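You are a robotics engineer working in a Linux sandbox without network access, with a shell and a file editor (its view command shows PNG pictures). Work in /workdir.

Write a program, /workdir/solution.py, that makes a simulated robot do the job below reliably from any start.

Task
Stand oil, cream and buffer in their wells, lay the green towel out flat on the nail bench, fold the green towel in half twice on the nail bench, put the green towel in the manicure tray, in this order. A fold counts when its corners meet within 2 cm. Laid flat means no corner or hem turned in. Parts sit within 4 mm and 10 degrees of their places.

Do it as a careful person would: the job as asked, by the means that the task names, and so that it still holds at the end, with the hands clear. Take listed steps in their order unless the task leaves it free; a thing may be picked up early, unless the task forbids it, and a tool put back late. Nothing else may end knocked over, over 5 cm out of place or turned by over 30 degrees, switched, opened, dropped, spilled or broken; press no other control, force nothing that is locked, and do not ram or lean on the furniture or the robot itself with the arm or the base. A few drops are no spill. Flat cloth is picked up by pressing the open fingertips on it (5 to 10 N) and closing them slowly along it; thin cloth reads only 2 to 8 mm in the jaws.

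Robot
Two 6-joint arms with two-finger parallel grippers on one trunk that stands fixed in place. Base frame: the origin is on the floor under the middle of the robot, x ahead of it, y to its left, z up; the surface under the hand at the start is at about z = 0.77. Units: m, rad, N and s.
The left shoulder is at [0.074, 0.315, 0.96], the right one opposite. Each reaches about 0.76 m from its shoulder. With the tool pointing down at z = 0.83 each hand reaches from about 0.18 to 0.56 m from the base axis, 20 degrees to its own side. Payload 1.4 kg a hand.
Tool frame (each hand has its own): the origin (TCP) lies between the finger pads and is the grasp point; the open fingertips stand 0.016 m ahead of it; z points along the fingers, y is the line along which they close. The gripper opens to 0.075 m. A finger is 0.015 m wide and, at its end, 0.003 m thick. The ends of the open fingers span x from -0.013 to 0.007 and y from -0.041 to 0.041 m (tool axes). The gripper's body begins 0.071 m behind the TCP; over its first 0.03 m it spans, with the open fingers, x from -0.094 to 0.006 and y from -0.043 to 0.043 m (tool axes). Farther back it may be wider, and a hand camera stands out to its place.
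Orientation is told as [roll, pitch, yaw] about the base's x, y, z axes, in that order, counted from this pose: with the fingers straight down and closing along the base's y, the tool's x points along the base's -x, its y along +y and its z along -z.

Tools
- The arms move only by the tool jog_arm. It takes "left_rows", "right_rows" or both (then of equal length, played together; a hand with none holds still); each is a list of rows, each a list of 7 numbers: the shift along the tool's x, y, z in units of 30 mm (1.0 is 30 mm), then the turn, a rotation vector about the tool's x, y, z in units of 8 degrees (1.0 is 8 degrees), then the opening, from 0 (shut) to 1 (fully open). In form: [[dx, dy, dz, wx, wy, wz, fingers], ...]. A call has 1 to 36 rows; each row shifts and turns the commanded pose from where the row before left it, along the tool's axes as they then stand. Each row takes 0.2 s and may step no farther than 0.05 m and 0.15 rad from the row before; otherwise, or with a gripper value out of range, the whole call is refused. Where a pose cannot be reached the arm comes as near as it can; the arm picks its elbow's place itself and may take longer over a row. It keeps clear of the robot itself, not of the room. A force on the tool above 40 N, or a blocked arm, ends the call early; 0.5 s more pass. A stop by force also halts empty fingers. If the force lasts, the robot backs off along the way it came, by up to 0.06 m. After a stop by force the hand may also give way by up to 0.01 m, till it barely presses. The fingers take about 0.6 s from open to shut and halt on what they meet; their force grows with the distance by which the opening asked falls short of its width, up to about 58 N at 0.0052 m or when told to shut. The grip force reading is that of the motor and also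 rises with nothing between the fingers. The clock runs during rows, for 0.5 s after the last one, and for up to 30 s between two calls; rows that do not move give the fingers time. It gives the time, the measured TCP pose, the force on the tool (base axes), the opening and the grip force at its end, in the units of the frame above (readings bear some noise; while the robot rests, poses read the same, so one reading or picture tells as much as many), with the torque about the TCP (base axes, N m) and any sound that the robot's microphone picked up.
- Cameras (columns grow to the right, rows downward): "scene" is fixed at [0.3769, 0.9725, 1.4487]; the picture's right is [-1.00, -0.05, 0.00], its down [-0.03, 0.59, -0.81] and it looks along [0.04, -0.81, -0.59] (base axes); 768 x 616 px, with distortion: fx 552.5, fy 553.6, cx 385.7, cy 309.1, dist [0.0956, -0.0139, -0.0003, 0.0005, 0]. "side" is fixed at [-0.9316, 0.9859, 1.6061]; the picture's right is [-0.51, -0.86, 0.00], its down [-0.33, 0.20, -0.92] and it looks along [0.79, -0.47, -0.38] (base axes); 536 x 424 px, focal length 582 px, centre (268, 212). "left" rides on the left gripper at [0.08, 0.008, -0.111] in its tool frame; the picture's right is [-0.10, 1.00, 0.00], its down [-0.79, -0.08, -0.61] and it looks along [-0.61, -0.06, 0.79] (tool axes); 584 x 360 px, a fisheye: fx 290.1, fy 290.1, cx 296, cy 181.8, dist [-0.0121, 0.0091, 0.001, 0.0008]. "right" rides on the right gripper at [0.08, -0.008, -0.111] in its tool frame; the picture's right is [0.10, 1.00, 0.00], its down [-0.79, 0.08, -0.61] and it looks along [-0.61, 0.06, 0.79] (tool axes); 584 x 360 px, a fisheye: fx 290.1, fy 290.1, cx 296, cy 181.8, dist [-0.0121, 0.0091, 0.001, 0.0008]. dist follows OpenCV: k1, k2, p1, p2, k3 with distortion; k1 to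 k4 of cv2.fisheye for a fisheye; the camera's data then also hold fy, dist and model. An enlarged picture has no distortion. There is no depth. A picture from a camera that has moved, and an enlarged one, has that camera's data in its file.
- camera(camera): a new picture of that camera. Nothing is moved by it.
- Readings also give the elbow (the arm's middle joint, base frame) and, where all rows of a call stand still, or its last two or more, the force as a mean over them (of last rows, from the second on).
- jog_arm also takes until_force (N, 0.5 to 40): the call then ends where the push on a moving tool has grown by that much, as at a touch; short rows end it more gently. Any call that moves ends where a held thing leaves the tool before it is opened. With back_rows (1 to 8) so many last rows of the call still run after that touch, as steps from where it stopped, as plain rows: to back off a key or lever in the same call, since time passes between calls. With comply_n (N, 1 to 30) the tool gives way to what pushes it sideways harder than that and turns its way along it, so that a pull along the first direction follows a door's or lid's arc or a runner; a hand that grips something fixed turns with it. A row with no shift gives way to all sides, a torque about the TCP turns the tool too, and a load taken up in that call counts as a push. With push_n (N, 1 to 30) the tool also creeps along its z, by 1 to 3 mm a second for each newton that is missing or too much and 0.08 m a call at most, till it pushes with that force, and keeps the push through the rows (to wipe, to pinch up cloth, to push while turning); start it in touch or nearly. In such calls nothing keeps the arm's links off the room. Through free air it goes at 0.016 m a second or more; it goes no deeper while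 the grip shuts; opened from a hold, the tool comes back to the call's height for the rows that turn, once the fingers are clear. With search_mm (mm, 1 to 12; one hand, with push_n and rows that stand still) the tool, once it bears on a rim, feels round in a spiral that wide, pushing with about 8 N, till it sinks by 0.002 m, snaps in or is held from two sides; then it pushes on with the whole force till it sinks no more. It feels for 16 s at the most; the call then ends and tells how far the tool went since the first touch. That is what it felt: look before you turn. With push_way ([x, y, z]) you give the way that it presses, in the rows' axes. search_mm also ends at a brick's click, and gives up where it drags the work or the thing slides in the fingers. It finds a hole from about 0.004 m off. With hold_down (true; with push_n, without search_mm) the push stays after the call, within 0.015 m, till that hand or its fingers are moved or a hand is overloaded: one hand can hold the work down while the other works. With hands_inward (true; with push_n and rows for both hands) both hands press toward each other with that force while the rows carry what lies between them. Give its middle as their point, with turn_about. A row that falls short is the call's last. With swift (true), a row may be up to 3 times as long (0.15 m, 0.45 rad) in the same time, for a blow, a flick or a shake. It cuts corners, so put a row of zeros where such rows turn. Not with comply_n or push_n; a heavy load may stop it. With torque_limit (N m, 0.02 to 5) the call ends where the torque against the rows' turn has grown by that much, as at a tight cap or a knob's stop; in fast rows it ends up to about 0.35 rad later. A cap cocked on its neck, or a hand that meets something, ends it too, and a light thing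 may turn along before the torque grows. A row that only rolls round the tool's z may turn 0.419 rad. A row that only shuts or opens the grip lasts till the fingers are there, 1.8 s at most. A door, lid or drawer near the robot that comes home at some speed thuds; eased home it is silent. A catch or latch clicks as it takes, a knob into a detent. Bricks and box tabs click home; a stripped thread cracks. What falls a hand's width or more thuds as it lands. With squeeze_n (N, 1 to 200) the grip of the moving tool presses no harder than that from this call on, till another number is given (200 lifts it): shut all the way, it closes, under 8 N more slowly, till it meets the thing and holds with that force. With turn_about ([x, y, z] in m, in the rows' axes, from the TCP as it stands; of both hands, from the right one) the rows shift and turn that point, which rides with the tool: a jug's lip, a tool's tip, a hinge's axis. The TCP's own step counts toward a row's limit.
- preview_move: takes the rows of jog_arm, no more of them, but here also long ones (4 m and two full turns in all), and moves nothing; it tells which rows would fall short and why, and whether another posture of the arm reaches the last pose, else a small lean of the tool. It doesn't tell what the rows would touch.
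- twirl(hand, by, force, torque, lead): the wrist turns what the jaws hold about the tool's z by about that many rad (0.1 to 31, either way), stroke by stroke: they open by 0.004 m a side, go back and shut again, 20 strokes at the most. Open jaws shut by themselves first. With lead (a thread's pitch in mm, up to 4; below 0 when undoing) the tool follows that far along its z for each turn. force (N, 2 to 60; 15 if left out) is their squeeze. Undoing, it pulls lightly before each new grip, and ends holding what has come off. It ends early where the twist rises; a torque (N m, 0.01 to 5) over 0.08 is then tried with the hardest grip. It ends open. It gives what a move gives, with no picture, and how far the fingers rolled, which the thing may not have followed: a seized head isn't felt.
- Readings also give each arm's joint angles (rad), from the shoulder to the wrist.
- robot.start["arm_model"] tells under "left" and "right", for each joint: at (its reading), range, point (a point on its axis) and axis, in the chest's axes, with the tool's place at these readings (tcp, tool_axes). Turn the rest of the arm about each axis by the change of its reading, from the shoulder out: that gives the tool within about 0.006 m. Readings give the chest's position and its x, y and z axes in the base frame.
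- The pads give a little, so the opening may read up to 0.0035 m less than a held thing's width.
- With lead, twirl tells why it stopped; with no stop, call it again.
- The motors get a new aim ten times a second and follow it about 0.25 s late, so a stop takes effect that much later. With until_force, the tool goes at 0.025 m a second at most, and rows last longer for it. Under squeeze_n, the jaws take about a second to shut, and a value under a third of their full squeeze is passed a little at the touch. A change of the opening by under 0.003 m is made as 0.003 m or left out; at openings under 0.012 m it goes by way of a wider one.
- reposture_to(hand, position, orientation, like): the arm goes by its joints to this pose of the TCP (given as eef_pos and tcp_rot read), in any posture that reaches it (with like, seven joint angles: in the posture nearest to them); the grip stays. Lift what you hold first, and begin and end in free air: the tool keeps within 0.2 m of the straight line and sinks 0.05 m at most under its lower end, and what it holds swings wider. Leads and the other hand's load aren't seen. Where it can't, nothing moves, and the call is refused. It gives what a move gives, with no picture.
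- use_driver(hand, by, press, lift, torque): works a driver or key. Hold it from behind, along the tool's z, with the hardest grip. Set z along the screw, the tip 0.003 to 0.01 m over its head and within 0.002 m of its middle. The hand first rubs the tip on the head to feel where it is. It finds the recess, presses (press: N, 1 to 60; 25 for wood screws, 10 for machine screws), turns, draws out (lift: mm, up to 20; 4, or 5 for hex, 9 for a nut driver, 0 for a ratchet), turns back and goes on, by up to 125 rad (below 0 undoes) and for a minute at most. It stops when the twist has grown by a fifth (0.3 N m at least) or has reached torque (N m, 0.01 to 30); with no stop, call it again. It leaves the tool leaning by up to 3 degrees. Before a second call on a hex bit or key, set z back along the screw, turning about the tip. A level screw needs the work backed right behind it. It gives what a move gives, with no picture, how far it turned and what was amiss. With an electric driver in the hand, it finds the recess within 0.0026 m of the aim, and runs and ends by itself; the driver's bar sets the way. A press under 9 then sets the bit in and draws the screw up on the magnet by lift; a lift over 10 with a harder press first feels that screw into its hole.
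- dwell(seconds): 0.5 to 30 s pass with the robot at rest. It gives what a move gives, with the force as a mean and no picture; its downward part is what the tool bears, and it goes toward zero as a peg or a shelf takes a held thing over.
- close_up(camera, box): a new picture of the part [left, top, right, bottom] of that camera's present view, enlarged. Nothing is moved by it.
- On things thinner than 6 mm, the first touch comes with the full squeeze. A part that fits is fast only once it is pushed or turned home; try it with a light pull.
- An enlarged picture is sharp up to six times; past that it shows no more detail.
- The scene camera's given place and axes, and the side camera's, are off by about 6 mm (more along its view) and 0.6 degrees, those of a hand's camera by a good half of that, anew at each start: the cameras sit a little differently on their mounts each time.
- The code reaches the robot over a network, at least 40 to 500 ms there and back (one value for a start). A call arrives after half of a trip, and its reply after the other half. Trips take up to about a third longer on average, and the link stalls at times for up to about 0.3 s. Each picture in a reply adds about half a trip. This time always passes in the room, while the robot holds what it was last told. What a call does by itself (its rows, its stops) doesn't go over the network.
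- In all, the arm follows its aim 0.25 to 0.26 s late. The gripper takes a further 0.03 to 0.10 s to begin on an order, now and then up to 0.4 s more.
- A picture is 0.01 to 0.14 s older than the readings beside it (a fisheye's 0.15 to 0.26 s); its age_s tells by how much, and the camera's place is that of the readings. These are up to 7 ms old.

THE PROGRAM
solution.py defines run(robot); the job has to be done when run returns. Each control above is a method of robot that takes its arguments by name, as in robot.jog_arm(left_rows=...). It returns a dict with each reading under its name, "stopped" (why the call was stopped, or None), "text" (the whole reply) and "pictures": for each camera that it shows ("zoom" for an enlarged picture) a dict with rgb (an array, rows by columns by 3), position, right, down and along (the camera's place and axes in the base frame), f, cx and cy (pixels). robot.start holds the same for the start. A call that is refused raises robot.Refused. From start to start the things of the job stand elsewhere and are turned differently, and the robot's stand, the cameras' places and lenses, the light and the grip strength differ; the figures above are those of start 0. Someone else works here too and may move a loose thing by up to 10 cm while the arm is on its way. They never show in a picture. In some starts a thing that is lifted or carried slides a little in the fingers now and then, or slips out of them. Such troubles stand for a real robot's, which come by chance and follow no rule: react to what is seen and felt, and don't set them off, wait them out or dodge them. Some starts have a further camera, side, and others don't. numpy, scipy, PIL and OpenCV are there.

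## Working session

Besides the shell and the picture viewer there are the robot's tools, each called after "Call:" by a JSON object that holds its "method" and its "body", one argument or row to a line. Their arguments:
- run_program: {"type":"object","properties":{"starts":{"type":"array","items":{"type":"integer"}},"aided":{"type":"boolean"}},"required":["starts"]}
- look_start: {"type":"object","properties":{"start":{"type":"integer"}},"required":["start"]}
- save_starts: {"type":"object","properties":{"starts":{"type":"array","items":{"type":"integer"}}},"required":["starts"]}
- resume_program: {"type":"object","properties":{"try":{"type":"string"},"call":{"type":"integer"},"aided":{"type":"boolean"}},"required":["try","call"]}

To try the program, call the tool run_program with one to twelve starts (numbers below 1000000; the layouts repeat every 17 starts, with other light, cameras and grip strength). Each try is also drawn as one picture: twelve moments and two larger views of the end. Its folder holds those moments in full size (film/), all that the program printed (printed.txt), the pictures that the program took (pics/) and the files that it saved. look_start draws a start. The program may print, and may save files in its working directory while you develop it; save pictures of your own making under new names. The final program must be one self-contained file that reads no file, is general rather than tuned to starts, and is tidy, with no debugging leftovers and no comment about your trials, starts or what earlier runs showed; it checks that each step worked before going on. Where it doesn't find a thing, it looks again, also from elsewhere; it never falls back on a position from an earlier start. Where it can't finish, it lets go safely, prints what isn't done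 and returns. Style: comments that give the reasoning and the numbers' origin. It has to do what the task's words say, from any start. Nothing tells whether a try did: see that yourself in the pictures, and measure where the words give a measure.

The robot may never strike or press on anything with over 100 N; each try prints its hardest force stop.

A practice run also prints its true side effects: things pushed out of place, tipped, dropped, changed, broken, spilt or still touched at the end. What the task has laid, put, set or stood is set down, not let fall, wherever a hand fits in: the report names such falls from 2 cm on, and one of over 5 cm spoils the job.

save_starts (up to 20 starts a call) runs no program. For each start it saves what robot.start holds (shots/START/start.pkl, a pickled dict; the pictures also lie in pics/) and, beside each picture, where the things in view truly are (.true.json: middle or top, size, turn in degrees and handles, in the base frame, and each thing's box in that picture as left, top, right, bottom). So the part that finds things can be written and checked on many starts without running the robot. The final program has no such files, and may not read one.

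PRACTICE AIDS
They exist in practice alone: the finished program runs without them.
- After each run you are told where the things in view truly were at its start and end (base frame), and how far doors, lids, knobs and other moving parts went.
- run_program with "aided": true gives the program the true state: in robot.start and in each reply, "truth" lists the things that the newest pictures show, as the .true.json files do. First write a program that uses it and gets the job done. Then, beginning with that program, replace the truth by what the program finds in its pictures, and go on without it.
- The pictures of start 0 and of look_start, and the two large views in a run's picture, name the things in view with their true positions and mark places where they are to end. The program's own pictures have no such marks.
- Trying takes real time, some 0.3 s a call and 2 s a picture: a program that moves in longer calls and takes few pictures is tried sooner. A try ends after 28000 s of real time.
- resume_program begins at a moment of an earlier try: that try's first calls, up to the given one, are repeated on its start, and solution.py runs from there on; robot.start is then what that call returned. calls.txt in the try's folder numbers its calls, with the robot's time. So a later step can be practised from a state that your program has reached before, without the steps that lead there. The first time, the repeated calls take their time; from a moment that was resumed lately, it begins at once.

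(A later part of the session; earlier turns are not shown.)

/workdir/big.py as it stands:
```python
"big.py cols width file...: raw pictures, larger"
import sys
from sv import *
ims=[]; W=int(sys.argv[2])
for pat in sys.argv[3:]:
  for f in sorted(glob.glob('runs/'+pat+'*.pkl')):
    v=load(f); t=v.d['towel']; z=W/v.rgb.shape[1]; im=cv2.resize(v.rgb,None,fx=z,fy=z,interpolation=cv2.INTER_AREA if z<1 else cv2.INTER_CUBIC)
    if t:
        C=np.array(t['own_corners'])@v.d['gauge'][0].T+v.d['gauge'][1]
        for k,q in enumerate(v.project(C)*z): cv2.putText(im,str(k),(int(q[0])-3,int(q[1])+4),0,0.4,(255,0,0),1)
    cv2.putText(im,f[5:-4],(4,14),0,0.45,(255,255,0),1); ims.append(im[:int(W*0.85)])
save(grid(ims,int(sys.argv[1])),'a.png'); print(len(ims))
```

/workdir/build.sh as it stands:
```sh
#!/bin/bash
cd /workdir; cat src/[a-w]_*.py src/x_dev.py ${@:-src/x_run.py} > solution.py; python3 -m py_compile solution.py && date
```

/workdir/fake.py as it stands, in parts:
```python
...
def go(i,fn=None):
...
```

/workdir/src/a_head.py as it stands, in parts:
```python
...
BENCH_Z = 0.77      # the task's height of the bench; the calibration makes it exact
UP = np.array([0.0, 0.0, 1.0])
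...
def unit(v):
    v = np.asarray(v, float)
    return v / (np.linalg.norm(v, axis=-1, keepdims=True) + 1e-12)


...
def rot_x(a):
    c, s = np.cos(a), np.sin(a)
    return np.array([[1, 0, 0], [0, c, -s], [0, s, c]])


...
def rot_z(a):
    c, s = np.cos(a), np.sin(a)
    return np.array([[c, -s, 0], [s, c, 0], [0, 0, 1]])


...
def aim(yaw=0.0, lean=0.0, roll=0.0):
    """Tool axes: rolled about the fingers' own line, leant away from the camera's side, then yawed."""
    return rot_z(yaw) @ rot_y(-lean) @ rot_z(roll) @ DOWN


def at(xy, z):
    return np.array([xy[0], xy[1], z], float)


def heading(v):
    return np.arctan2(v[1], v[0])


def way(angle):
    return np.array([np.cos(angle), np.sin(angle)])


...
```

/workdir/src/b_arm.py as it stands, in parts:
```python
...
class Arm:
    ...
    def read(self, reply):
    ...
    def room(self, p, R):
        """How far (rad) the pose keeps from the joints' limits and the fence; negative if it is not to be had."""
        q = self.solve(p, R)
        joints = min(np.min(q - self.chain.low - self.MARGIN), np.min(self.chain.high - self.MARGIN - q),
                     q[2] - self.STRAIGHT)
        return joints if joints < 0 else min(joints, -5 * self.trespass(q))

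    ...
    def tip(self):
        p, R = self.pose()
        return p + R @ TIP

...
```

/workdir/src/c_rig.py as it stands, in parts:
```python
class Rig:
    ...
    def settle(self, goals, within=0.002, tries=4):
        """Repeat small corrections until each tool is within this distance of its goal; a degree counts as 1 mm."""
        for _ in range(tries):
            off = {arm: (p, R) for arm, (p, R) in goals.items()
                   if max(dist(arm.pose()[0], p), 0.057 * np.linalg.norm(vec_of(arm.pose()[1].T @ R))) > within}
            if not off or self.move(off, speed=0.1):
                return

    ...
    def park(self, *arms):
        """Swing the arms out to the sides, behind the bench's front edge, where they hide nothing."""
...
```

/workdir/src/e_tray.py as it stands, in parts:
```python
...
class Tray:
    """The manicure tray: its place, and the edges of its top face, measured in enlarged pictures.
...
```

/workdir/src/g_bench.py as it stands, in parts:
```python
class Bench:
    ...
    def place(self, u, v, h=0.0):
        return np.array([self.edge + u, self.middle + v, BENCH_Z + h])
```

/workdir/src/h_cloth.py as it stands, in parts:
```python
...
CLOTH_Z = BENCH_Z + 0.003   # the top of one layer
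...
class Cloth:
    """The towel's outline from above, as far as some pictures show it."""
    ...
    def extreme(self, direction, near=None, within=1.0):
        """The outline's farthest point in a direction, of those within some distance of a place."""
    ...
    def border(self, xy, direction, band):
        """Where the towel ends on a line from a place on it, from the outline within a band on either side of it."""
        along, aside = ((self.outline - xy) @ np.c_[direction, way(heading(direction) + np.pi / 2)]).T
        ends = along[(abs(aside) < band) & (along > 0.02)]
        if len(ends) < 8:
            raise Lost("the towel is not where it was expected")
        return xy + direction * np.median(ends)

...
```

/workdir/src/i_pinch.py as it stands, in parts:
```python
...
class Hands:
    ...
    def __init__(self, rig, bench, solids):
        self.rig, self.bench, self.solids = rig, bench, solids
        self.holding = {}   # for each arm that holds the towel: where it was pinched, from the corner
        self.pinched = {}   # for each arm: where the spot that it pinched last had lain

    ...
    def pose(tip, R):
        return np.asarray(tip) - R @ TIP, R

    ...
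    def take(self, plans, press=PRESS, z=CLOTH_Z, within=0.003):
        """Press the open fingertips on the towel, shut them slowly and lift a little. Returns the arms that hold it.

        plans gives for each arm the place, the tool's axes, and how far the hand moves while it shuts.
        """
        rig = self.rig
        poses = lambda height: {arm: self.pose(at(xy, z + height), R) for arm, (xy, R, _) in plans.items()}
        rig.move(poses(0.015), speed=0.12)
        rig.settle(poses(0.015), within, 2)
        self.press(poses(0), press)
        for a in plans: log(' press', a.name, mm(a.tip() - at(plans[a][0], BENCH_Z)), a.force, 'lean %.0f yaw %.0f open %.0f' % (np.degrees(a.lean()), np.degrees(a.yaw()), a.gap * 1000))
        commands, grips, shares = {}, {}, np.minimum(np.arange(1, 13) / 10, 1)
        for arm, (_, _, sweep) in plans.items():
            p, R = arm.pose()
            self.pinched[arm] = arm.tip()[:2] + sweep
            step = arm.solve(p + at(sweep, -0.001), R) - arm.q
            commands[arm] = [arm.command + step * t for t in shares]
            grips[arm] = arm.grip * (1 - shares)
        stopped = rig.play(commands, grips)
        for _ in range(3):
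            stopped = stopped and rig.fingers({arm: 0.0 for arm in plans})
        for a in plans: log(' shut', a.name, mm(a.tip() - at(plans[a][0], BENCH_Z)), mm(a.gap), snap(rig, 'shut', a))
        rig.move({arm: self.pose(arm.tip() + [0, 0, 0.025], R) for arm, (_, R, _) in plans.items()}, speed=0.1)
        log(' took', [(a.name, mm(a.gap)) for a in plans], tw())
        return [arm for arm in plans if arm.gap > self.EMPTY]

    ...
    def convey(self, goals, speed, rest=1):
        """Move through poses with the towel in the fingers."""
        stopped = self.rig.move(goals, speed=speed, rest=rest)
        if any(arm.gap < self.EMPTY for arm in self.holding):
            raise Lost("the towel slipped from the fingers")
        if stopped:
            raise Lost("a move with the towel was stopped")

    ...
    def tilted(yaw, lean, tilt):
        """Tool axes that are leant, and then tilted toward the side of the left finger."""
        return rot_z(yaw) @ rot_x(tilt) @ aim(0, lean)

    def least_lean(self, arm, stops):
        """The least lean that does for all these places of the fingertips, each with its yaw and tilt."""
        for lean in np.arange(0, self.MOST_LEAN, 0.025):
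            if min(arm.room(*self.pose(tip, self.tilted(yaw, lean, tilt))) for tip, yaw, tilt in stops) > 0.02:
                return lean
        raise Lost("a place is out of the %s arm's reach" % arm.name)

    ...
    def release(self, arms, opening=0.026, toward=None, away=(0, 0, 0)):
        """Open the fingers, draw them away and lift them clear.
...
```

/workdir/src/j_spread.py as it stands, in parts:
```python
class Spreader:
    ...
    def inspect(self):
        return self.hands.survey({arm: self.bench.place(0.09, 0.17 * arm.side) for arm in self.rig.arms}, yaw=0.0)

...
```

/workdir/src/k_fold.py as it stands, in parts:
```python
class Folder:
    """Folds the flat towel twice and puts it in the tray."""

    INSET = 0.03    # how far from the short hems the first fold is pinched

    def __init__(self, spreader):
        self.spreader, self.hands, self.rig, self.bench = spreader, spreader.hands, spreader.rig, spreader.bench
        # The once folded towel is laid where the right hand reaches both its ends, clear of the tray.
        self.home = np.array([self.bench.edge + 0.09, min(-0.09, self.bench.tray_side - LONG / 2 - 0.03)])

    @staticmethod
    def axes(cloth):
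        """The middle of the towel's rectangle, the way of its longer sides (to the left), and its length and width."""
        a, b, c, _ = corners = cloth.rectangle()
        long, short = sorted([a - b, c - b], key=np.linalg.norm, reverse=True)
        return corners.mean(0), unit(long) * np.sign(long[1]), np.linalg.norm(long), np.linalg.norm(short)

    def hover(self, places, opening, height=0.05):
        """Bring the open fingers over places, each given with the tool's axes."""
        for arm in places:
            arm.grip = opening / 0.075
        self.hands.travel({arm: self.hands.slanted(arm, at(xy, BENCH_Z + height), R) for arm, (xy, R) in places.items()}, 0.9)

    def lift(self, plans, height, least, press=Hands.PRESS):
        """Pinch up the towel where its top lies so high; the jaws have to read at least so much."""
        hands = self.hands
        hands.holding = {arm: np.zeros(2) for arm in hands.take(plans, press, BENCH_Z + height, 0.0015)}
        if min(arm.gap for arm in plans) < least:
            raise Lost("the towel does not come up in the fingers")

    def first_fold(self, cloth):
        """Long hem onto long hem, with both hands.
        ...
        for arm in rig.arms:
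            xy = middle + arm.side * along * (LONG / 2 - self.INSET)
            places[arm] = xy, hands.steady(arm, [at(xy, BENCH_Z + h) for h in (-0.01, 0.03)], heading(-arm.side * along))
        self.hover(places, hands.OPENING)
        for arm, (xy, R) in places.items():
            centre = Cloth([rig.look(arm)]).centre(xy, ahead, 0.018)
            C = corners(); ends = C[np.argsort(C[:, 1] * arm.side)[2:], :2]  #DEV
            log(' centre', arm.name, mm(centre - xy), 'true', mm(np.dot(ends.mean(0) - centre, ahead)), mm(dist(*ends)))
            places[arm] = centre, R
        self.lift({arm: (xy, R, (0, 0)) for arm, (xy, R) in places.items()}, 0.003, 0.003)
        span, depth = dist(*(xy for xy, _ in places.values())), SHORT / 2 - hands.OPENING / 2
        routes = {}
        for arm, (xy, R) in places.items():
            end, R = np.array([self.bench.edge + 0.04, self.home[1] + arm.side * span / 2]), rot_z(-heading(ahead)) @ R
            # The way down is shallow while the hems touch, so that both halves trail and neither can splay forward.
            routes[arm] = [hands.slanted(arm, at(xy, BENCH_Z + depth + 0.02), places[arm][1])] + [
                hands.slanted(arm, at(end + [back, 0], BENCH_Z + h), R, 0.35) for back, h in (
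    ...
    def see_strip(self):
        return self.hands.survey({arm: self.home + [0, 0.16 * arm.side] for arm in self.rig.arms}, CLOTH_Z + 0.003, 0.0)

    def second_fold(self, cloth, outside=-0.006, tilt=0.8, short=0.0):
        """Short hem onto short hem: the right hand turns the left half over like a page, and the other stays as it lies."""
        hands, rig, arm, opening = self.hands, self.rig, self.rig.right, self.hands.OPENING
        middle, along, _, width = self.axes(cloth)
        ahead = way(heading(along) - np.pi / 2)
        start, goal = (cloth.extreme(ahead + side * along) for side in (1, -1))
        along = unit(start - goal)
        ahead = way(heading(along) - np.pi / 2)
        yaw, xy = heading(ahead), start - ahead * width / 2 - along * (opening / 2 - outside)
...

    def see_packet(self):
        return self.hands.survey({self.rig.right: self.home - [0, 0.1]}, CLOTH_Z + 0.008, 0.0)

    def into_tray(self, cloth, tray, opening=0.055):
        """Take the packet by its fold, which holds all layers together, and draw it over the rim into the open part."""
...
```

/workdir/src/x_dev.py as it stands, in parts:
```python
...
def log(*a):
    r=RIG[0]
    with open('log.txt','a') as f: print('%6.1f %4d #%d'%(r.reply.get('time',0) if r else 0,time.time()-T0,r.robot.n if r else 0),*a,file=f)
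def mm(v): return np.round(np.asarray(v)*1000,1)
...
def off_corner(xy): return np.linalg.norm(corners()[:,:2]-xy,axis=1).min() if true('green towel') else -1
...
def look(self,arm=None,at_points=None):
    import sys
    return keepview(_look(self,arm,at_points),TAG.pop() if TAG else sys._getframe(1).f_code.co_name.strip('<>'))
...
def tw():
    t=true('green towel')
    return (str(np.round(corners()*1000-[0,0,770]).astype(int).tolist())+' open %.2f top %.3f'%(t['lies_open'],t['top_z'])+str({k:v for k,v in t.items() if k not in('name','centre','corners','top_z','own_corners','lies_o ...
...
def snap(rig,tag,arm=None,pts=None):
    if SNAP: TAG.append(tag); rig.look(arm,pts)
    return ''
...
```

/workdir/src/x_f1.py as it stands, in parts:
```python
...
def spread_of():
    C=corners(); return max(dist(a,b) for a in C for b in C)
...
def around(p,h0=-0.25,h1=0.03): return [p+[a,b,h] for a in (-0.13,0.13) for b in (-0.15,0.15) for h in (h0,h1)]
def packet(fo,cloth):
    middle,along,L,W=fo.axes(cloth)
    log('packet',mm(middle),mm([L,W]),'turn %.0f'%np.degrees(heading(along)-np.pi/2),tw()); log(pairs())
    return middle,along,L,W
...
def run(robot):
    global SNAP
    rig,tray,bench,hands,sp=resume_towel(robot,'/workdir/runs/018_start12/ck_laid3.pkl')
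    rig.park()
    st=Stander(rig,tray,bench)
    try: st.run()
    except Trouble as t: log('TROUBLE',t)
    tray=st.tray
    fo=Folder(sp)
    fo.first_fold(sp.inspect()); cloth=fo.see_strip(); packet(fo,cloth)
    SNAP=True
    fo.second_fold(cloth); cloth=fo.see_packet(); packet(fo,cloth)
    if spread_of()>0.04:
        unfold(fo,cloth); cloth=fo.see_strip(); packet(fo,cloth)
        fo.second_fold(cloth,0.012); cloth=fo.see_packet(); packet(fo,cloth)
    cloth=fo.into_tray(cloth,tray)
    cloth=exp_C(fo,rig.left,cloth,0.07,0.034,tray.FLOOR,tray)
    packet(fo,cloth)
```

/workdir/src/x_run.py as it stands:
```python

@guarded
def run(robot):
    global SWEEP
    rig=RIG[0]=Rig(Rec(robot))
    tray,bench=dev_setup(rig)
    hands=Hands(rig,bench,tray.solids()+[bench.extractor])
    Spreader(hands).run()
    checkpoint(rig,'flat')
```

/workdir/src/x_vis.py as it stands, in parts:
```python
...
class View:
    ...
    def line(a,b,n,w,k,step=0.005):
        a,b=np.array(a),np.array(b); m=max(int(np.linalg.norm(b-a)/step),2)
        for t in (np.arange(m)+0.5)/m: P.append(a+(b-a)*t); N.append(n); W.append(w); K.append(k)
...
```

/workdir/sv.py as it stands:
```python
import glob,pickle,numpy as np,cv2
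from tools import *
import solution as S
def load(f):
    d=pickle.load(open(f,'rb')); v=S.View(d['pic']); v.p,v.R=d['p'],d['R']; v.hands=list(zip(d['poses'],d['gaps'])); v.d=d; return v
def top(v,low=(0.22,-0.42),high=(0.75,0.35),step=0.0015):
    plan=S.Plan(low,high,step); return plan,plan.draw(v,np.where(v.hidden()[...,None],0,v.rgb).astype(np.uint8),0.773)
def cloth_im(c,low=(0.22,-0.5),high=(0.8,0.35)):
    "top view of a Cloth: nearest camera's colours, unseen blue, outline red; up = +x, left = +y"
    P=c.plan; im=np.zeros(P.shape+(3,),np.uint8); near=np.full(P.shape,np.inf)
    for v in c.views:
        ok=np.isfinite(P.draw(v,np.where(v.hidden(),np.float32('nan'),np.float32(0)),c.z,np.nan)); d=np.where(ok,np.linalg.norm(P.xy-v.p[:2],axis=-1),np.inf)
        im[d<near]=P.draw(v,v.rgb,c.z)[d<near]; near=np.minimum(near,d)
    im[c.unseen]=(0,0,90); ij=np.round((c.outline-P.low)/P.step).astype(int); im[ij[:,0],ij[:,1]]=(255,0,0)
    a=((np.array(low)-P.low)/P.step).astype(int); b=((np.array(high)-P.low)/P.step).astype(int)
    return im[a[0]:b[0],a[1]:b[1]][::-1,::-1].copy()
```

```bash
cd /workdir && grep -vE '  look|lined|sight|probe|plan |again|bottom' runs/023_start12/log.txt | cut -c1-260; ls runs/023_start12 | grep ^s | tail -32 | tr '\n' ' '
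```

```text
 299.6    5 #130 cached
 299.6    5 #130 bench edge -4.4 middle -37.0 mirror -3.9 gauge -0.1
 303.7   21 #132  tray 506 [-0.1  0.3  0. ] 0.01
 307.2   38 #134 survey [('oil', np.float64(0.4), [np.float64(-0.7), np.float64(-0.6), np.float64(0.0)]), ('cream', np.float64(0.54), [np.float64(-0.0), np.float64(1.2), np.float64(0.0)]), ('buffer', np.float64(0.83), [np.float64(-0.1), np.float64(-0.0), np.fl
 347.7  185 #158  tray 485 [-0.1  0.3  0. ] -0.0
 351.1  199 #160 survey [('oil', np.float64(0.25), [np.float64(-166.5), np.float64(-157.8), np.float64(0.0)]), ('cream', np.float64(0.57), [np.float64(0.1), np.float64(0.9), np.float64(0.0)]), ('buffer', np.float64(0.91), [np.float64(-0.2), np.float64(0.3), np
 357.6  214 #162  tray 483 [-0.1  0.3  0. ] -0.0
 361.6  230 #164 survey [('oil', np.float64(0.36), [np.float64(-1.5), np.float64(1.4), np.float64(0.0)]), ('cream', np.float64(0.57), [np.float64(0.1), np.float64(0.9), np.float64(0.0)]), ('buffer', np.float64(0.91), [np.float64(-0.2), np.float64(0.3), np.floa
 436.7  488 #216  tray 423 [-0.1  0.3  0. ] 0.01
 440.1  498 #218 survey [('oil', np.float64(0.37), [np.float64(-1.2), np.float64(0.9), np.float64(0.0)]), ('cream', np.float64(0.47), [np.float64(-0.9), np.float64(-0.1), np.float64(0.0)]), ('buffer', np.float64(0.88), [np.float64(-0.2), np.float64(-0.3), np.f
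 488.0  600 #251  tray 398 [-0.1  0.3  0. ] -0.01
 491.4  612 #253 survey [('oil', np.float64(0.22), [np.float64(-1.2), np.float64(0.9), np.float64(0.0)]), ('cream', np.float64(0.41), [np.float64(-1.3), np.float64(-0.1), np.float64(0.0)]), ('buffer', np.float64(0.55), [np.float64(-0.6), np.float64(-0.2), np.f
 498.8  626 #255  tray 395 [-0.1  0.3  0. ] -0.01
 502.8  640 #257 survey [('oil', np.float64(0.4), [np.float64(-1.4), np.float64(1.2), np.float64(0.0)]), ('cream', np.float64(0.41), [np.float64(-1.3), np.float64(-0.1), np.float64(0.0)]), ('buffer', np.float64(0.55), [np.float64(-0.6), np.float64(-0.2), np.fl
 513.9  675 #262  centre left [-3.7 -0. ] true 2.0 272.4
 513.9  682 #263  centre right [-5.9 -0. ] true 6.8 264.1
 521.7  705 #268  press left [-0.7  0.6 -0.7] [-1.8 -0.2  8.5] lean 0 yaw -90 open 48
 521.7  705 #268  press right [ 0.4 -0.1 -3.2] [1.7 1.5 7.4] lean 0 yaw -270 open 48
 529.9  759 #269  shut left [ 1.   1.2 -1.3] 5.0 
 529.9  759 #269  shut right [ 1.2 -0.9 -3.6] 5.3 
 531.4  769 #270  took [('left', np.float64(5.0)), ('right', np.float64(5.3))] [[379, 241, 3], [382, -171, 3], [614, -167, 3], [614, 246, 3]] open 0.89 top 0.806
 535.0  795 #271  hangs [np.float64(4.8), np.float64(5.0)] [array([552.8,  77.3, 911.5]), array([ 550.3, -259.5,  901.4])] [21, 19] [[550, 113, 21], [543, -290, 12], [550, -287, 14], [556, 114, 24]] open 0.14 top 0.928
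 538.1  820 #272  down [array([393.4,  85. , 780.8]), array([ 394.4, -258.6,  784.7])] [[509, 119, 3], [512, -291, 3], [518, -289, 7], [519, 123, 5]] open 0.50 top 0.803
 547.1  857 #277 packet [453.9 -86.3] [419.4 145.9] turn -0 [[509, 119, 3], [512, -291, 3], [518, -289, 7], [519, 123, 5]] open 0.52 top 0.789
 547.1  857 #277 pairs 03:[-10, -4, -2] 12:[-6, -2, -4] max 414
 556.1  881 #280  ends [514.5 120. ] [ 511.5 -291. ] near [-2.3 -0.7] true 5.4 1.0 hem [-72.9   1.5] [[509, 119, 3], [512, -291, 3], [518, -289, 7], [519, 123, 5]] open 0.52 top 0.789
 562.5  897 #284  press right [1.6 2.1 3.8] [3.8 4.7 7.3] lean 22 yaw -0 open 48
 565.6  921 #286  shut right [ 6.  -1.9  4.2] 7.3 
 567.8  934 #287  took [('right', np.float64(4.5))] [[484, 140, 3], [507, -271, 3], [513, -266, 5], [494, 135, 23]] open 0.48 top 0.829
 572.7  986 #290  down 4.2 [-1.2 -0.9 18.3] [[460, -164, 25], [507, -274, 3], [513, -269, 5], [492, -202, 54]] open 0.25 top 0.827  
 575.2 1004 #292  open [[466, -161, 24], [506, -275, 3], [512, -271, 5], [510, -281, 40]] open 0.25 top 0.824 
 581.2 1032 #295 packet [ 448.1 -186.6] [213.2 142.7] turn -2 [[462, -163, 26], [506, -275, 3], [512, -270, 5], [512, -289, 21]] open 0.27 top 0.820
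 581.2 1032 #295 pairs 03:[-51, 126, 5] 12:[-6, -5, -2] 01:[-45, 112, 23] 32:[0, -19, 16] max 136
 581.2 1032 #295 packet [ 448.1 -186.6] [213.2 142.7] turn -2 [[462, -163, 26], [506, -275, 3], [512, -270, 5], [512, -289, 21]] open 0.27 top 0.820
 581.2 1032 #295 pairs 03:[-51, 126, 5] 12:[-6, -5, -2] 01:[-45, 112, 23] 32:[0, -19, 16] max 136
 590.9 1082 #301  press right [8.6 1.  6.5] [-1.9 -0.4 10.3] lean 24 yaw -2 open 48
 594.0 1121 #303  shut right [13.5 14.4  4.1] 7.6 
 595.9 1138 #304  took [('right', np.float64(7.3))] [[491, -169, 33], [501, -273, 4], [508, -263, 11], [506, -277, 24]] open 0.24 top 0.845
 600.5 1177 #305  down 7.3 [[442, 42, 2], [476, 25, 63], [513, 39, 34], [504, 36, 61]] open 0.20 top 0.834
 609.1 1220 #310 packet [461.9  19.6] [231.8 147.1] turn -4 [[443, 41, 3], [514, 63, 35], [519, 98, 18], [522, 133, 3]] open 0.27 top 0.821
 609.1 1220 #310 pairs 03:[-79, -92, 0] 12:[-5, -35, 17] 01:[-71, -22, -32] 32:[3, 35, -15] max 121
 618.6 1244 #313  ends [516.4 129.7] [510.8 -94.5] near [-4.9 -2.2] true 6.8 151.8 hem [-73.5   0. ] [[443, 41, 3], [514, 63, 35], [519, 98, 18], [522, 133, 3]] open 0.27 top 0.821
 624.9 1271 #317  press right [3.9 2.2 7.4] [0.2 1.1 5.7] lean 39 yaw -2 open 48
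 628.0 1288 #319  shut right [ 9.3 -8.9  7.8] 4.2 
 629.7 1296 #320  took [('right', np.float64(4.2))] [[451, 52, 3], [524, 66, 35], [531, 100, 19], [531, 133, 22]] open 0.25 top 0.818
 635.0 1343 #324  down 3.4 [-0.5  2.6 18.4] [[453, 34, 20], [511, -31, 38], [511, -32, 32], [521, -68, 44]] open 0.16 top 0.842  
 637.4 1363 #326  open [[461, 72, 8], [518, -5, 33], [519, -19, 29], [534, -29, 42]] open 0.19 top 0.842 
 642.9 1385 #329 packet [455.3 -15.6] [209.8 149.3] turn -38 [[461, 72, 8], [518, -5, 32], [519, -19, 29], [533, -29, 43]] open 0.19 top 0.842
 642.9 1385 #329 pairs 03:[-72, 101, -35] 12:[-1, 14, 3] 01:[-57, 77, -24] 32:[14, -10, 14] max 129
 653.1 1413 #332  fold [-14.2 -18.1] lean 11
 659.4 1455 #336  press left [ 2.9 -2.1  6. ] [ 1.6 -1.2  5.6] lean 19 yaw -39 open 55
 662.5 1486 #338  shut left [ -4.5 -16.2   2.5] 7.0 
 664.2 1499 #339  took [('left', np.float64(6.7))] [[481, 44, 34], [514, -38, 37], [513, -47, 32], [513, -57, 51]] open 0.19 top 0.838
 669.4 1547 #341  enters 6.2 [[460, 404, 70], [523, 344, 38], [525, 336, 32], [530, 320, 44]] open 0.19 top 0.866 
 671.6 1571 #343  down [488.2 470.4 793. ] [[462, 474, 28], [526, 401, 32], [527, 386, 32], [533, 381, 44]] open 0.21 top 0.842 
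 677.4 1606 #347 packet [475.9 397. ] [213.2 160.7] turn 7 [[463, 493, 9], [526, 401, 33], [527, 386, 32], [533, 381, 45]] open 0.22 top 0.842
 677.4 1606 #347 pairs 03:[-70, 112, -36] 12:[-1, 15, 1] 01:[-63, 92, -24] 32:[6, -5, 13] max 137
 686.5 1663 #351  press left [-0.6  3.7 21.1] [-5.  -1.2 20.1] lean 2 yaw -83 open 70
 690.1 1713 #353  shut left [ 5.2  9.6 21.6] 16.8 
 692.1 1735 #354  took [('left', np.float64(15.4))] [[484, 496, 29], [513, 402, 29], [513, 387, 32], [518, 385, 40]] open 0.16 top 0.843
 694.0 1765 #356  hangs 15.1 [475.  396.6 849.3] [[514, 493, 81], [500, 391, 54], [501, 378, 60], [507, 377, 69]] open 0.16 top 0.880 
 710.1 1901 #361 packet [464.6 403. ] [212.4 143.2] turn 19 [[467, 512, 10], [508, 389, 31], [515, 380, 34], [523, 381, 47]] open 0.22 top 0.834
 710.1 1901 #361 pairs 03:[-56, 131, -37] 12:[-7, 9, -3] 01:[-41, 123, -21] 32:[8, 1, 13] max 147
 710.1 1901 #361 end
s026_track_tray.pkl s027_look.pkl s028_survey.pkl s029_survey.pkl s030_first_fold.pkl s031_first_fold.pkl s032_survey.pkl s033_survey.pkl s034_second_fold.pkl s035_shut.pkl s036_down.pkl s037_down.pkl s038_open.pkl s039_survey.pkl s040_shut.pkl s041_survey.pkl s042_survey.pkl s043_second_fold.pkl s044_shut.pkl s045_down.pkl s046_down.pkl s047_open.pkl s048_survey.pkl s049_into_tray.pkl s050_shut.pkl s051_enter.pkl s052_down.pkl s053_survey.pkl s054_shut.pkl s055_hang.pkl s056_survey.pkl solution.py 
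```

```bash
cd /workdir && python3 big.py 3 600 023_start12/s034 023_start12/s035 023_start12/s036 023_start12/s037 023_start12/s038 023_start12/s039 023_start12/s044 023_start12/s051 023_start12/s053
```

```text
9
```

View /workdir/v/a.png

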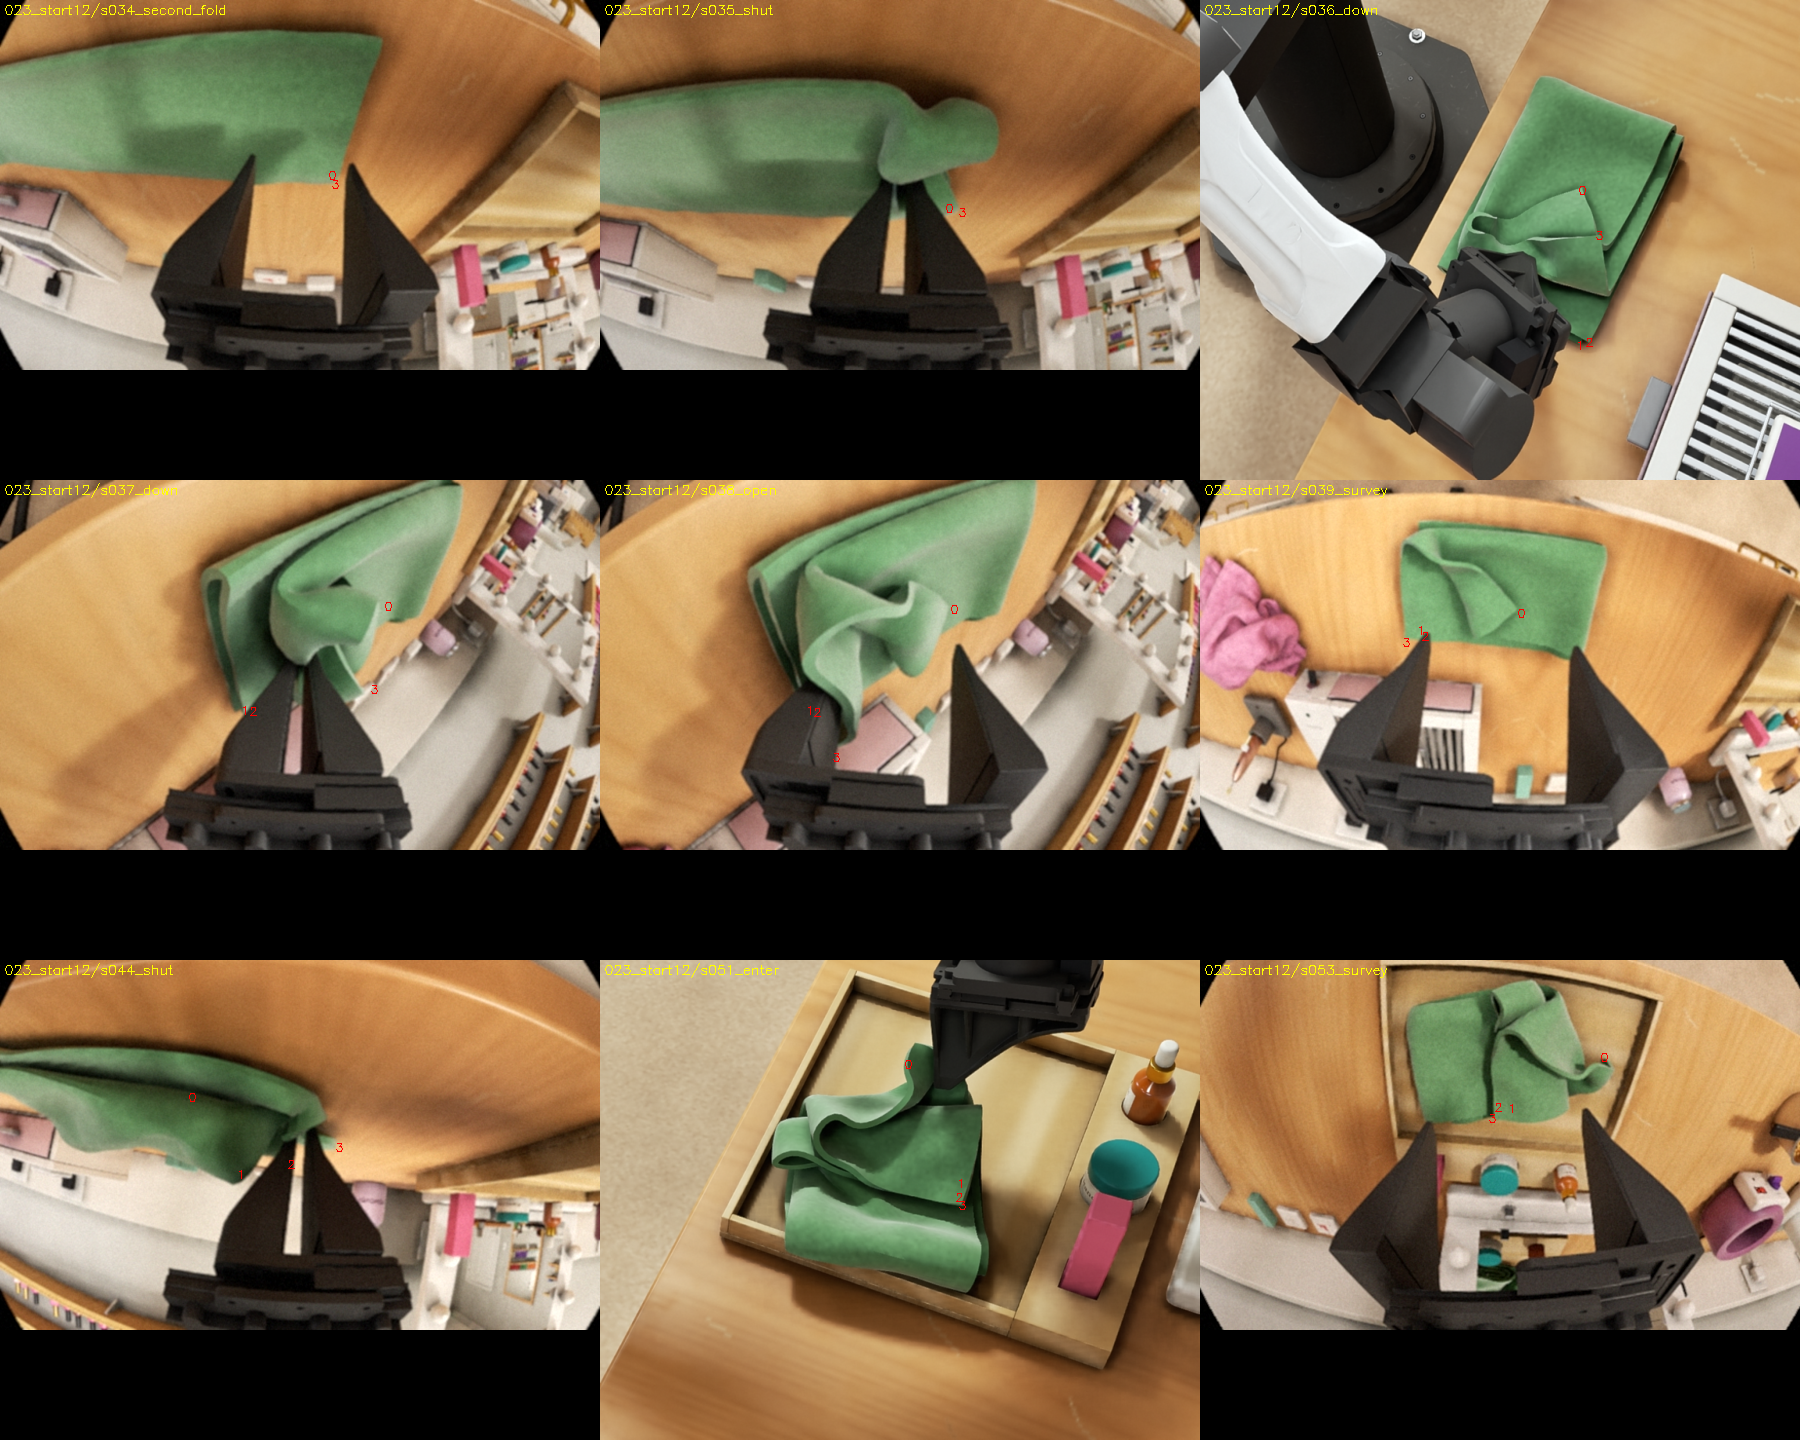

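```bash
cd /workdir
python3 - <<'E'
s=open('/workdir/src/i_pinch.py').read()
s=s.replace("self.pinched[arm] = arm.tip()[:2] + sweep\n            ","")
s=s.replace("        for a in plans: log(' shut'","        self.pinched = {arm: arm.tip()[:2] for arm in plans}\n        for a in plans: log(' shut'")
s=s.replace("where the spot that it pinched last had lain","where its fingertips last shut")
open('/workdir/src/i_pinch.py','w').write(s)
s=open('/workdir/src/k_fold.py').read()
s=s.replace("places[arm] = centre, R","places[arm] = centre + self.STAGGER / 2 * ahead, R")
s=s.replace("is pinched\n","is pinched\n    STAGGER = 0.007  # by so much the half that comes to lie on top would overhang the other\n",1)
a=s.index("    def second_fold"); b=s.index("    def see_packet")
s=s[:a]+'''    def second_fold(self, cloth, outside=0.012, press=0.018, tilt=0.8):
        """Short hem onto short hem: the right hand turns the left half over like a page, and the other stays as it lies."""
        hands, rig, arm, opening = self.hands, self.rig, self.rig.right, self.hands.OPENING
        along = self.axes(cloth)[1]
        start, goal = (cloth.extreme(rot_z(-side * np.pi / 4)[:2, :2] @ along * side) for side in (1, -1))
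        along = unit(start - goal)
        ahead = way(heading(along) - np.pi / 2)
        yaw, xy = heading(ahead), start - 0.058 * ahead - along * (opening / 2 - outside)
        first = -0.1 * (outside > 0)
        lean = hands.least_lean(arm, [(at(xy + 0.01 * along, BENCH_Z + h), yaw, first) for h in (-0.01, 0.04)])
        R = hands.tilted(yaw, lean, first)
        rig.park(rig.left)
        self.hover({arm: (xy, R)}, opening)
        near = Cloth([rig.look(arm)], CLOTH_Z + 0.003)
        log(' ends', mm(start), mm(goal), 'near', mm(near.extreme(ahead + along, start, 0.05) - start), 'true', mm(off_corner(start)), mm(off_corner(goal)), 'hem', mm(near.border(xy - 0.02 * along, along, 0.012) - start), tw())
        start = near.extreme(ahead + along, start, 0.05)
        xy = near.border(xy - 0.02 * along, along, 0.012) - along * (opening / 2 - outside)
        self.lift({arm: (xy, R, -along * opening / 2)}, 0.005, 0.0062, press)
        # The arc keeps inside the circle round the fold, so that the lower half is never pulled at.
        spot = hands.pinched[arm]
        over = lambda xy, h, tilt: hands.pose(at(xy, BENCH_Z + h), hands.tilted(yaw, lean, tilt))
        hands.convey({arm: [over(spot - s * along, h, 0.0) for s, h in ((0.05, 0.06), (0.14, 0.095), (0.21, 0.095))]}, 0.1)
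        # The pinch may have dragged the towel along. The pinched spot is to end on its mirror image in the fold's line.
        moved = Cloth([rig.look(arm)], CLOTH_Z + 0.003).extreme(ahead - along, goal, 0.06) - goal
        end = spot - 2 * along * np.dot(spot - moved - (start + goal) / 2, along)
        log(' moved', mm(moved), 'true off', mm(off_corner(goal + moved)), tw())
        route = [over(end + s * along, h, share * tilt) for s, h, share in ((0.06, 0.075, 0.6), (0.02, 0.04, 1), (0, 0.016, 1))]
        hands.convey({arm: route}, 0.1)
        rig.settle({arm: route[-1]}, 0.003, 1)
        log(' down', mm(arm.gap), mm(arm.tip() - at(end, BENCH_Z)), tw(), snap(rig, 'down', None, around(arm.tip(), 0, 0.1)))
        # Freed, the pinched hem springs open. The lower finger is then drawn out from under it.
        hands.release([arm], 0.055, {arm: UP}, at(-0.06 * along, 0.01))

'''+s[b:]
open('/workdir/src/k_fold.py','w').write(s)
s=open('/workdir/src/x_f1.py').read()
a=s.index("    rig.park()\n")
s=s[:a]+'''    fo=Folder(sp)
    fo.first_fold(sp.inspect()); cloth=fo.see_strip(); packet(fo,cloth)
    SNAP=True
    for args in ((0.012,0.018),(-0.014,0.03)):
        try: fo.second_fold(cloth,*args); break
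        except Lost as e:
            log('LOST',e); arm=rig.right
            hands.convey({arm:[hands.pose(at(hands.pinched[arm],BENCH_Z+0.008),arm.pose()[1])]},0.1) if arm.gap>hands.EMPTY else None
            hands.release([arm],0.048,{arm:(0,1,0)}); cloth=fo.see_strip(); packet(fo,cloth)
    cloth=fo.see_packet(); packet(fo,cloth)
    if spread_of()<0.06:
        cloth=fo.into_tray(cloth,Tray(tray.p[:2]-[0,0.26],tray.yaw)); packet(fo,cloth)
'''
open('/workdir/src/x_f1.py','w').write(s)
E
./build.sh src/x_f1.py && python3 fake.py fold 12 10 0 3; python3 fake.py fold 12 >/dev/null; grep -E 'ends|moved' /tmp/fk/log.txt | cut -c1-150
```

```text
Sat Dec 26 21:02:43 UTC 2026
start 12  lean [[0, 20], [34, 55], [21, 22]] clear (np.float64(0.011688370033326012), 'left', (np.float64(0.13), np.float64(0.46), np.float64(0.03))) time 95
start 10   f2 Lost("a place is out of the right arm's reach") [('second_fold', 1772), ('least_lean', 1467)]
  lean [[0, 31], [0, 0], [30, 31]] clear (np.float64(0.006449558076537132), 'left', (np.float64(0.11), np.float64(0.46), np.float64(0.03))) time 60
start 0  lean [[0, 20], [24, 51], [15, 15]] clear (np.float64(0.039067295852752704), 'left', (np.float64(0.05), np.float64(0.36), np.float64(0.08))) time 100
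start 3  lean [[0, 22], [25, 51], [28, 28]] clear (np.float64(0.0024414266807080143), 'right', (np.float64(0.09), np.float64(0.2), np.float64(0.02))) time 92
  38.1    1 #20  ends [513.8 116.2] [ 515.3 -296.3] near [-3.  -1.5] true 361.3 51.3 hem [-58.   -0.7] [[513, -245, 3], [363, -262, 3], [385, -250, 40
  49.2    1 #26  moved [-3.  3.] true off 48.3 [[513, -245, 3], [363, -262, 3], [385, -250, 40], [585, -409, 21]] open 0.24 top 0.844
```

```bash
cd /workdir && cat > t_reach2.py <<'E'
import fake, numpy as np, solution as S, sys
def f(fk,h):
    B=h.bench; L,R=h.rig.arms
    def lean(arm,y,tilt,u,hs=(-0.01,0.04)):
        for a in np.arange(0,1.2,0.02):
            Rm=S.rot_x(tilt)@S.aim(0,a)
            if min(arm.room(*h.pose(np.array([B.edge+u,y,0.77+z]),Rm)) for z in hs)>0.02: return round(np.degrees(a))
    for home in (-0.09,-0.105,-0.12,-0.135,-0.15):
        print('edge %.3f home %.3f'%(B.edge,home),'R',[lean(R,home+0.2,t,0.098) for t in (0,-0.05,-0.1)],'L',[lean(L,home-0.045,t,0.085) for t in (-0.2,-0.25,-0.3,-0.35)])
    fk.trace.append(('left',B.place(0,0,0.3),S.aim(),0.07))
for i in (10,12,0): fake.go(i,f)
E
python3 t_reach2.py
```

```text
edge 0.407 home -0.090 R [37, 39, 41] L [28, 25, 22, 19]
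edge 0.407 home -0.105 R [32, 36, 38] L [31, 29, 25, 22]
edge 0.407 home -0.120 R [30, 32, 34] L [36, 32, 29, 25]
edge 0.407 home -0.135 R [26, 29, 31] L [40, 37, 33, 30]
edge 0.407 home -0.150 R [23, 25, 28] L [45, 41, 38, 34]
 clear (np.float64(0.24305071487243154), 'left', (np.float64(0.0), np.float64(0.0), np.float64(0.3))) time 0
edge 0.357 home -0.090 R [26, 30, 32] L [17, 14, 10, 8]
edge 0.357 home -0.105 R [23, 25, 29] L [21, 17, 14, 11]
edge 0.357 home -0.120 R [19, 22, 25] L [24, 21, 17, 15]
edge 0.357 home -0.135 R [16, 18, 22] L [29, 25, 22, 18]
edge 0.357 home -0.150 R [13, 15, 18] L [34, 30, 26, 22]
 clear (np.float64(0.2470000000000001), 'left', (np.float64(0.0), np.float64(0.0), np.float64(0.3))) time 0
edge 0.307 home -0.090 R [16, 19, 23] L [6, 2, 0, 0]
edge 0.307 home -0.105 R [11, 15, 18] L [9, 6, 3, 0]
edge 0.307 home -0.120 R [8, 11, 15] L [14, 10, 7, 3]
edge 0.307 home -0.135 R [5, 8, 10] L [18, 14, 10, 7]
edge 0.307 home -0.150 R [1, 5, 7] L [23, 18, 15, 10]
 clear (np.float64(0.25362817272535004), 'left', (np.float64(0.0), np.float64(0.0), np.float64(0.3))) time 0
```

```bash
cd /workdir && sed -i 's/min(-0.09, self.bench.tray_side - LONG \/ 2 - 0.03)/min(-0.115, self.bench.tray_side - LONG \/ 2 - 0.042)/; s/-0\.25)/-0.28)/g; s/first = -0.1 \*/first = -0.08 */' src/k_fold.py && grep -n "0.28)" src/k_fold.py | cut -c1-140 && ./build.sh src/x_f1.py && python3 fake.py fold 12 10 0 3
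```

```text
114:        lean = hands.least_lean(arm, [(at(xy - along * back, BENCH_Z + h), yaw, -0.28)
116:        R = hands.tilted(yaw, lean, -0.28)
126:            hands.pose(at(goal + s * lengthwise, BENCH_Z + h), hands.tilted(put, lean, -0.28))
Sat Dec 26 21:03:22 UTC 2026
start 12  lean [[0, 22], [25, 51], [25, 26]] clear (np.float64(0.011141904023782123), 'left', (np.float64(0.12), np.float64(0.46), np.float64(0.03))) time 93
start 10  lean [[0, 31], [35, 56], [34, 35]] clear (np.float64(0.00518404454654136), 'left', (np.float64(0.11), np.float64(0.46), np.float64(0.03))) time 95
start 0  lean [[0, 20], [16, 48], [18, 18]] clear (np.float64(0.03852972143560973), 'left', (np.float64(0.05), np.float64(0.36), np.float64(0.08))) time 103
start 3  lean [[0, 22], [21, 50], [30, 30]] clear (np.float64(0.006410407852270761), 'left', (np.float64(0.13), np.float64(0.47), np.float64(0.03))) time 94
```

Call:
{"method": "resume_program", "body": {
  "try": "018_start12",
  "call": 130,
  "aided": true
}}

```text
start 12: the program ran to its end; ended at 379 s after 41 calls; force stops 0; side effects: none; picture: runs/024_start12/film.png
truly, at the start (base frame, m): manicure tray middle [0.517, 0.395, 0.781], turned -90.0 degrees; cuticle oil middle [0.457, 0.32, 0.817], turned -80.0 degrees; hand cream middle [0.472, 0.465, 0.799], turned -105.0 degrees; nail buffer middle [0.442, 0.39, 0.821], turned -78.0 degrees; green towel middle [0.471, -0.302, 0.796], its own corners [[0.513, -0.245, 0.773], [0.363, -0.262, 0.773], [0.385, -0.25, 0.81], [0.585, -0.409, 0.791]], 24% lying open; nail bench top [0.572, 0.065, 0.77], turned -90.0 degrees; manicure tray top [0.487, 0.395, 0.776], turned -90.0 degrees
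truly, at the end (base frame, m): manicure tray middle [0.517, 0.395, 0.781], turned -90.0 degrees; cuticle oil middle [0.457, 0.32, 0.817], turned -80.0 degrees; hand cream middle [0.472, 0.465, 0.799], turned -105.0 degrees; nail buffer middle [0.442, 0.39, 0.821], turned -78.0 degrees; green towel middle [0.455, -0.193, 0.782], its own corners [[0.513, -0.256, 0.807], [0.513, -0.311, 0.773], [0.52, -0.308, 0.776], [0.52, -0.279, 0.789]], 29% lying open; nail bench top [0.572, 0.065, 0.77], turned -90.0 degrees; manicure tray top [0.487, 0.395, 0.776], turned -90.0 degrees; worn gel swatch middle [0.692, -0.305, 0.847], turned -90.0 degrees; dust extractor drawer middle [0.661, -0.305, 0.789], slid to -0.0 (shut 0.0, open 0.16); dust filter middle [0.672, -0.305, 0.798], turned -90.0 degrees; dust extractor switch middle [0.581, -0.44, 0.799], turned to -18.0 degrees (shut -18.0, open 18.0); dust extractor middle [0.692, -0.335, 0.807], turned -90.0 degrees; pink t-shirt middle [0.509, -0.559, 0.803], its own corners (two of the hem, then the upper outer ends) [[0.5, -0.479, 0.771], [0.51, -0.551, 0.771], [0.409, -0.607, 0.771], [0.581, -0.503, 0.771]], the middle of its top edge [0.484, -0.644, 0.775], 20% lying open
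truly, parts that move: dust extractor drawer slides from 0 (shut) to 160 (open) mm: -0 at the start, -0 to -0 on the way, -0 at the end; dust extractor switch turns from -18 (shut) to 18 (open) degrees: -18 at the start, -18 to -18 on the way, -18 at the end; make-up mirror switch turns from -18 (shut) to 18 (open) degrees: -18 at the start, -18 to -18 on the way, -18 at the end; nail cupboard right door turns from 0 (shut) to 100 (open) degrees: 0 at the start, 0 to 0 on the way, 0 at the end; nail drill switch slides from 0 (shut) to 12 (open) mm: -0 at the start, -0 to -0 on the way, -0 at the end
```

```bash
cd /workdir && cut -c1-260 runs/024_start12/log.txt; ls runs/024_start12 | grep ^s | tr '\n' ' '
```

```text
 299.6    5 #130 cached
 299.6    5 #130 bench edge -4.4 middle -37.0 mirror -3.9 gauge -0.1
 306.1   32 #135  centre left [-3.7 -0. ] true 2.2 272.4
 306.1   39 #136  centre right [-7.4 -0.1] true 6.6 264.1
 314.2   60 #141  press left [-1.1  0.9 -0.6] [-1.2  1.2  8. ] lean 0 yaw -90 open 48
 314.2   60 #141  press right [-0.1  0.3 -3.1] [3.2 2.2 7.6] lean 0 yaw -270 open 48
 322.4  109 #142  shut left [ 1.4  1.5 -1. ] 5.0 
 322.4  109 #142  shut right [-0.  -1.2 -3.6] 5.3 
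 323.9  124 #143  took [('left', np.float64(4.8)), ('right', np.float64(5.0))] [[384, 241, 3], [382, -170, 3], [614, -168, 3], [617, 246, 3]] open 0.90 top 0.807
 327.6  150 #144  hangs [np.float64(4.8), np.float64(5.0)] [array([552.1,  52. , 913. ]), array([ 551.2, -285.8,  900.5])] [20, 19] [[546, 86, 22], [543, -315, 10], [549, -315, 15], [552, 88, 25]] open 0.14 top 0.929
 330.8  174 #145  down [array([391.9,  61.8, 781.3]), array([ 393.2, -281.7,  784.5])] [[510, 96, 3], [510, -317, 3], [517, -314, 7], [517, 97, 7]] open 0.50 top 0.803
 340.1  207 #150 packet [ 454.3 -111.5] [419.1 143.8] turn 0 [[510, 96, 3], [510, -317, 3], [517, -314, 7], [517, 97, 7]] open 0.51 top 0.801
 340.1  207 #150 pairs 03:[-7, -1, -4] 12:[-7, -3, -4] max 414
 349.8  231 #153  ends [514.5  94.5] [ 510.8 -315.8] near [-0.8 -0.7] true 3.8 1.1 hem [-58.   0.] [[510, 96, 3], [510, -317, 3], [517, -314, 7], [517, 97, 7]] open 0.51 top 0.801
 357.2  250 #158  press right [-0.1 -0.3  1.3] [-0.2  0.7  9.4] lean 28 yaw -1 open 48
 360.4  275 #160  shut right [  4.9 -10.7   2.6] 7.0 
 362.0  284 #161  took [('right', np.float64(6.2))] [[499, 104, 26], [509, -303, 3], [517, -300, 7], [505, 101, 25]] open 0.48 top 0.820
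 365.4  313 #163  moved [ 9.8 20.2] true off 5.3 [[487, -105, 98], [509, -303, 3], [517, -300, 7], [494, -106, 92]] open 0.30 top 0.884
 370.8  355 #166  down 4.8 [ 2.7  0.7 17.9] [[477, -241, 53], [511, -308, 3], [519, -305, 7], [514, -229, 46]] open 0.27 top 0.826 
 373.0  376 #168  open [[496, -223, 69], [511, -310, 3], [518, -307, 7], [516, -275, 31]] open 0.28 top 0.839 
 378.4  397 #171 packet [ 449.2 -199.5] [219.  139.5] turn 0 [[512, -255, 37], [511, -310, 3], [518, -307, 6], [518, -278, 19]] open 0.29 top 0.807
 378.4  397 #171 pairs 03:[-7, 23, 18] 12:[-7, -3, -3] 01:[0, 55, 34] 32:[0, 29, 13] max 65
 378.4  397 #171 end
s001_survey.pkl s002_survey.pkl s003_first_fold.pkl s004_first_fold.pkl s005_survey.pkl s006_survey.pkl s007_second_fold.pkl s008_shut.pkl s009_second_fold.pkl s010_down.pkl s011_open.pkl s012_survey.pkl solution.py 
```

```bash
cd /workdir && python3 big.py 2 800 024_start12/s008 024_start12/s009 024_start12/s010 024_start12/s011 024_start12/s012
```

```text
5
```

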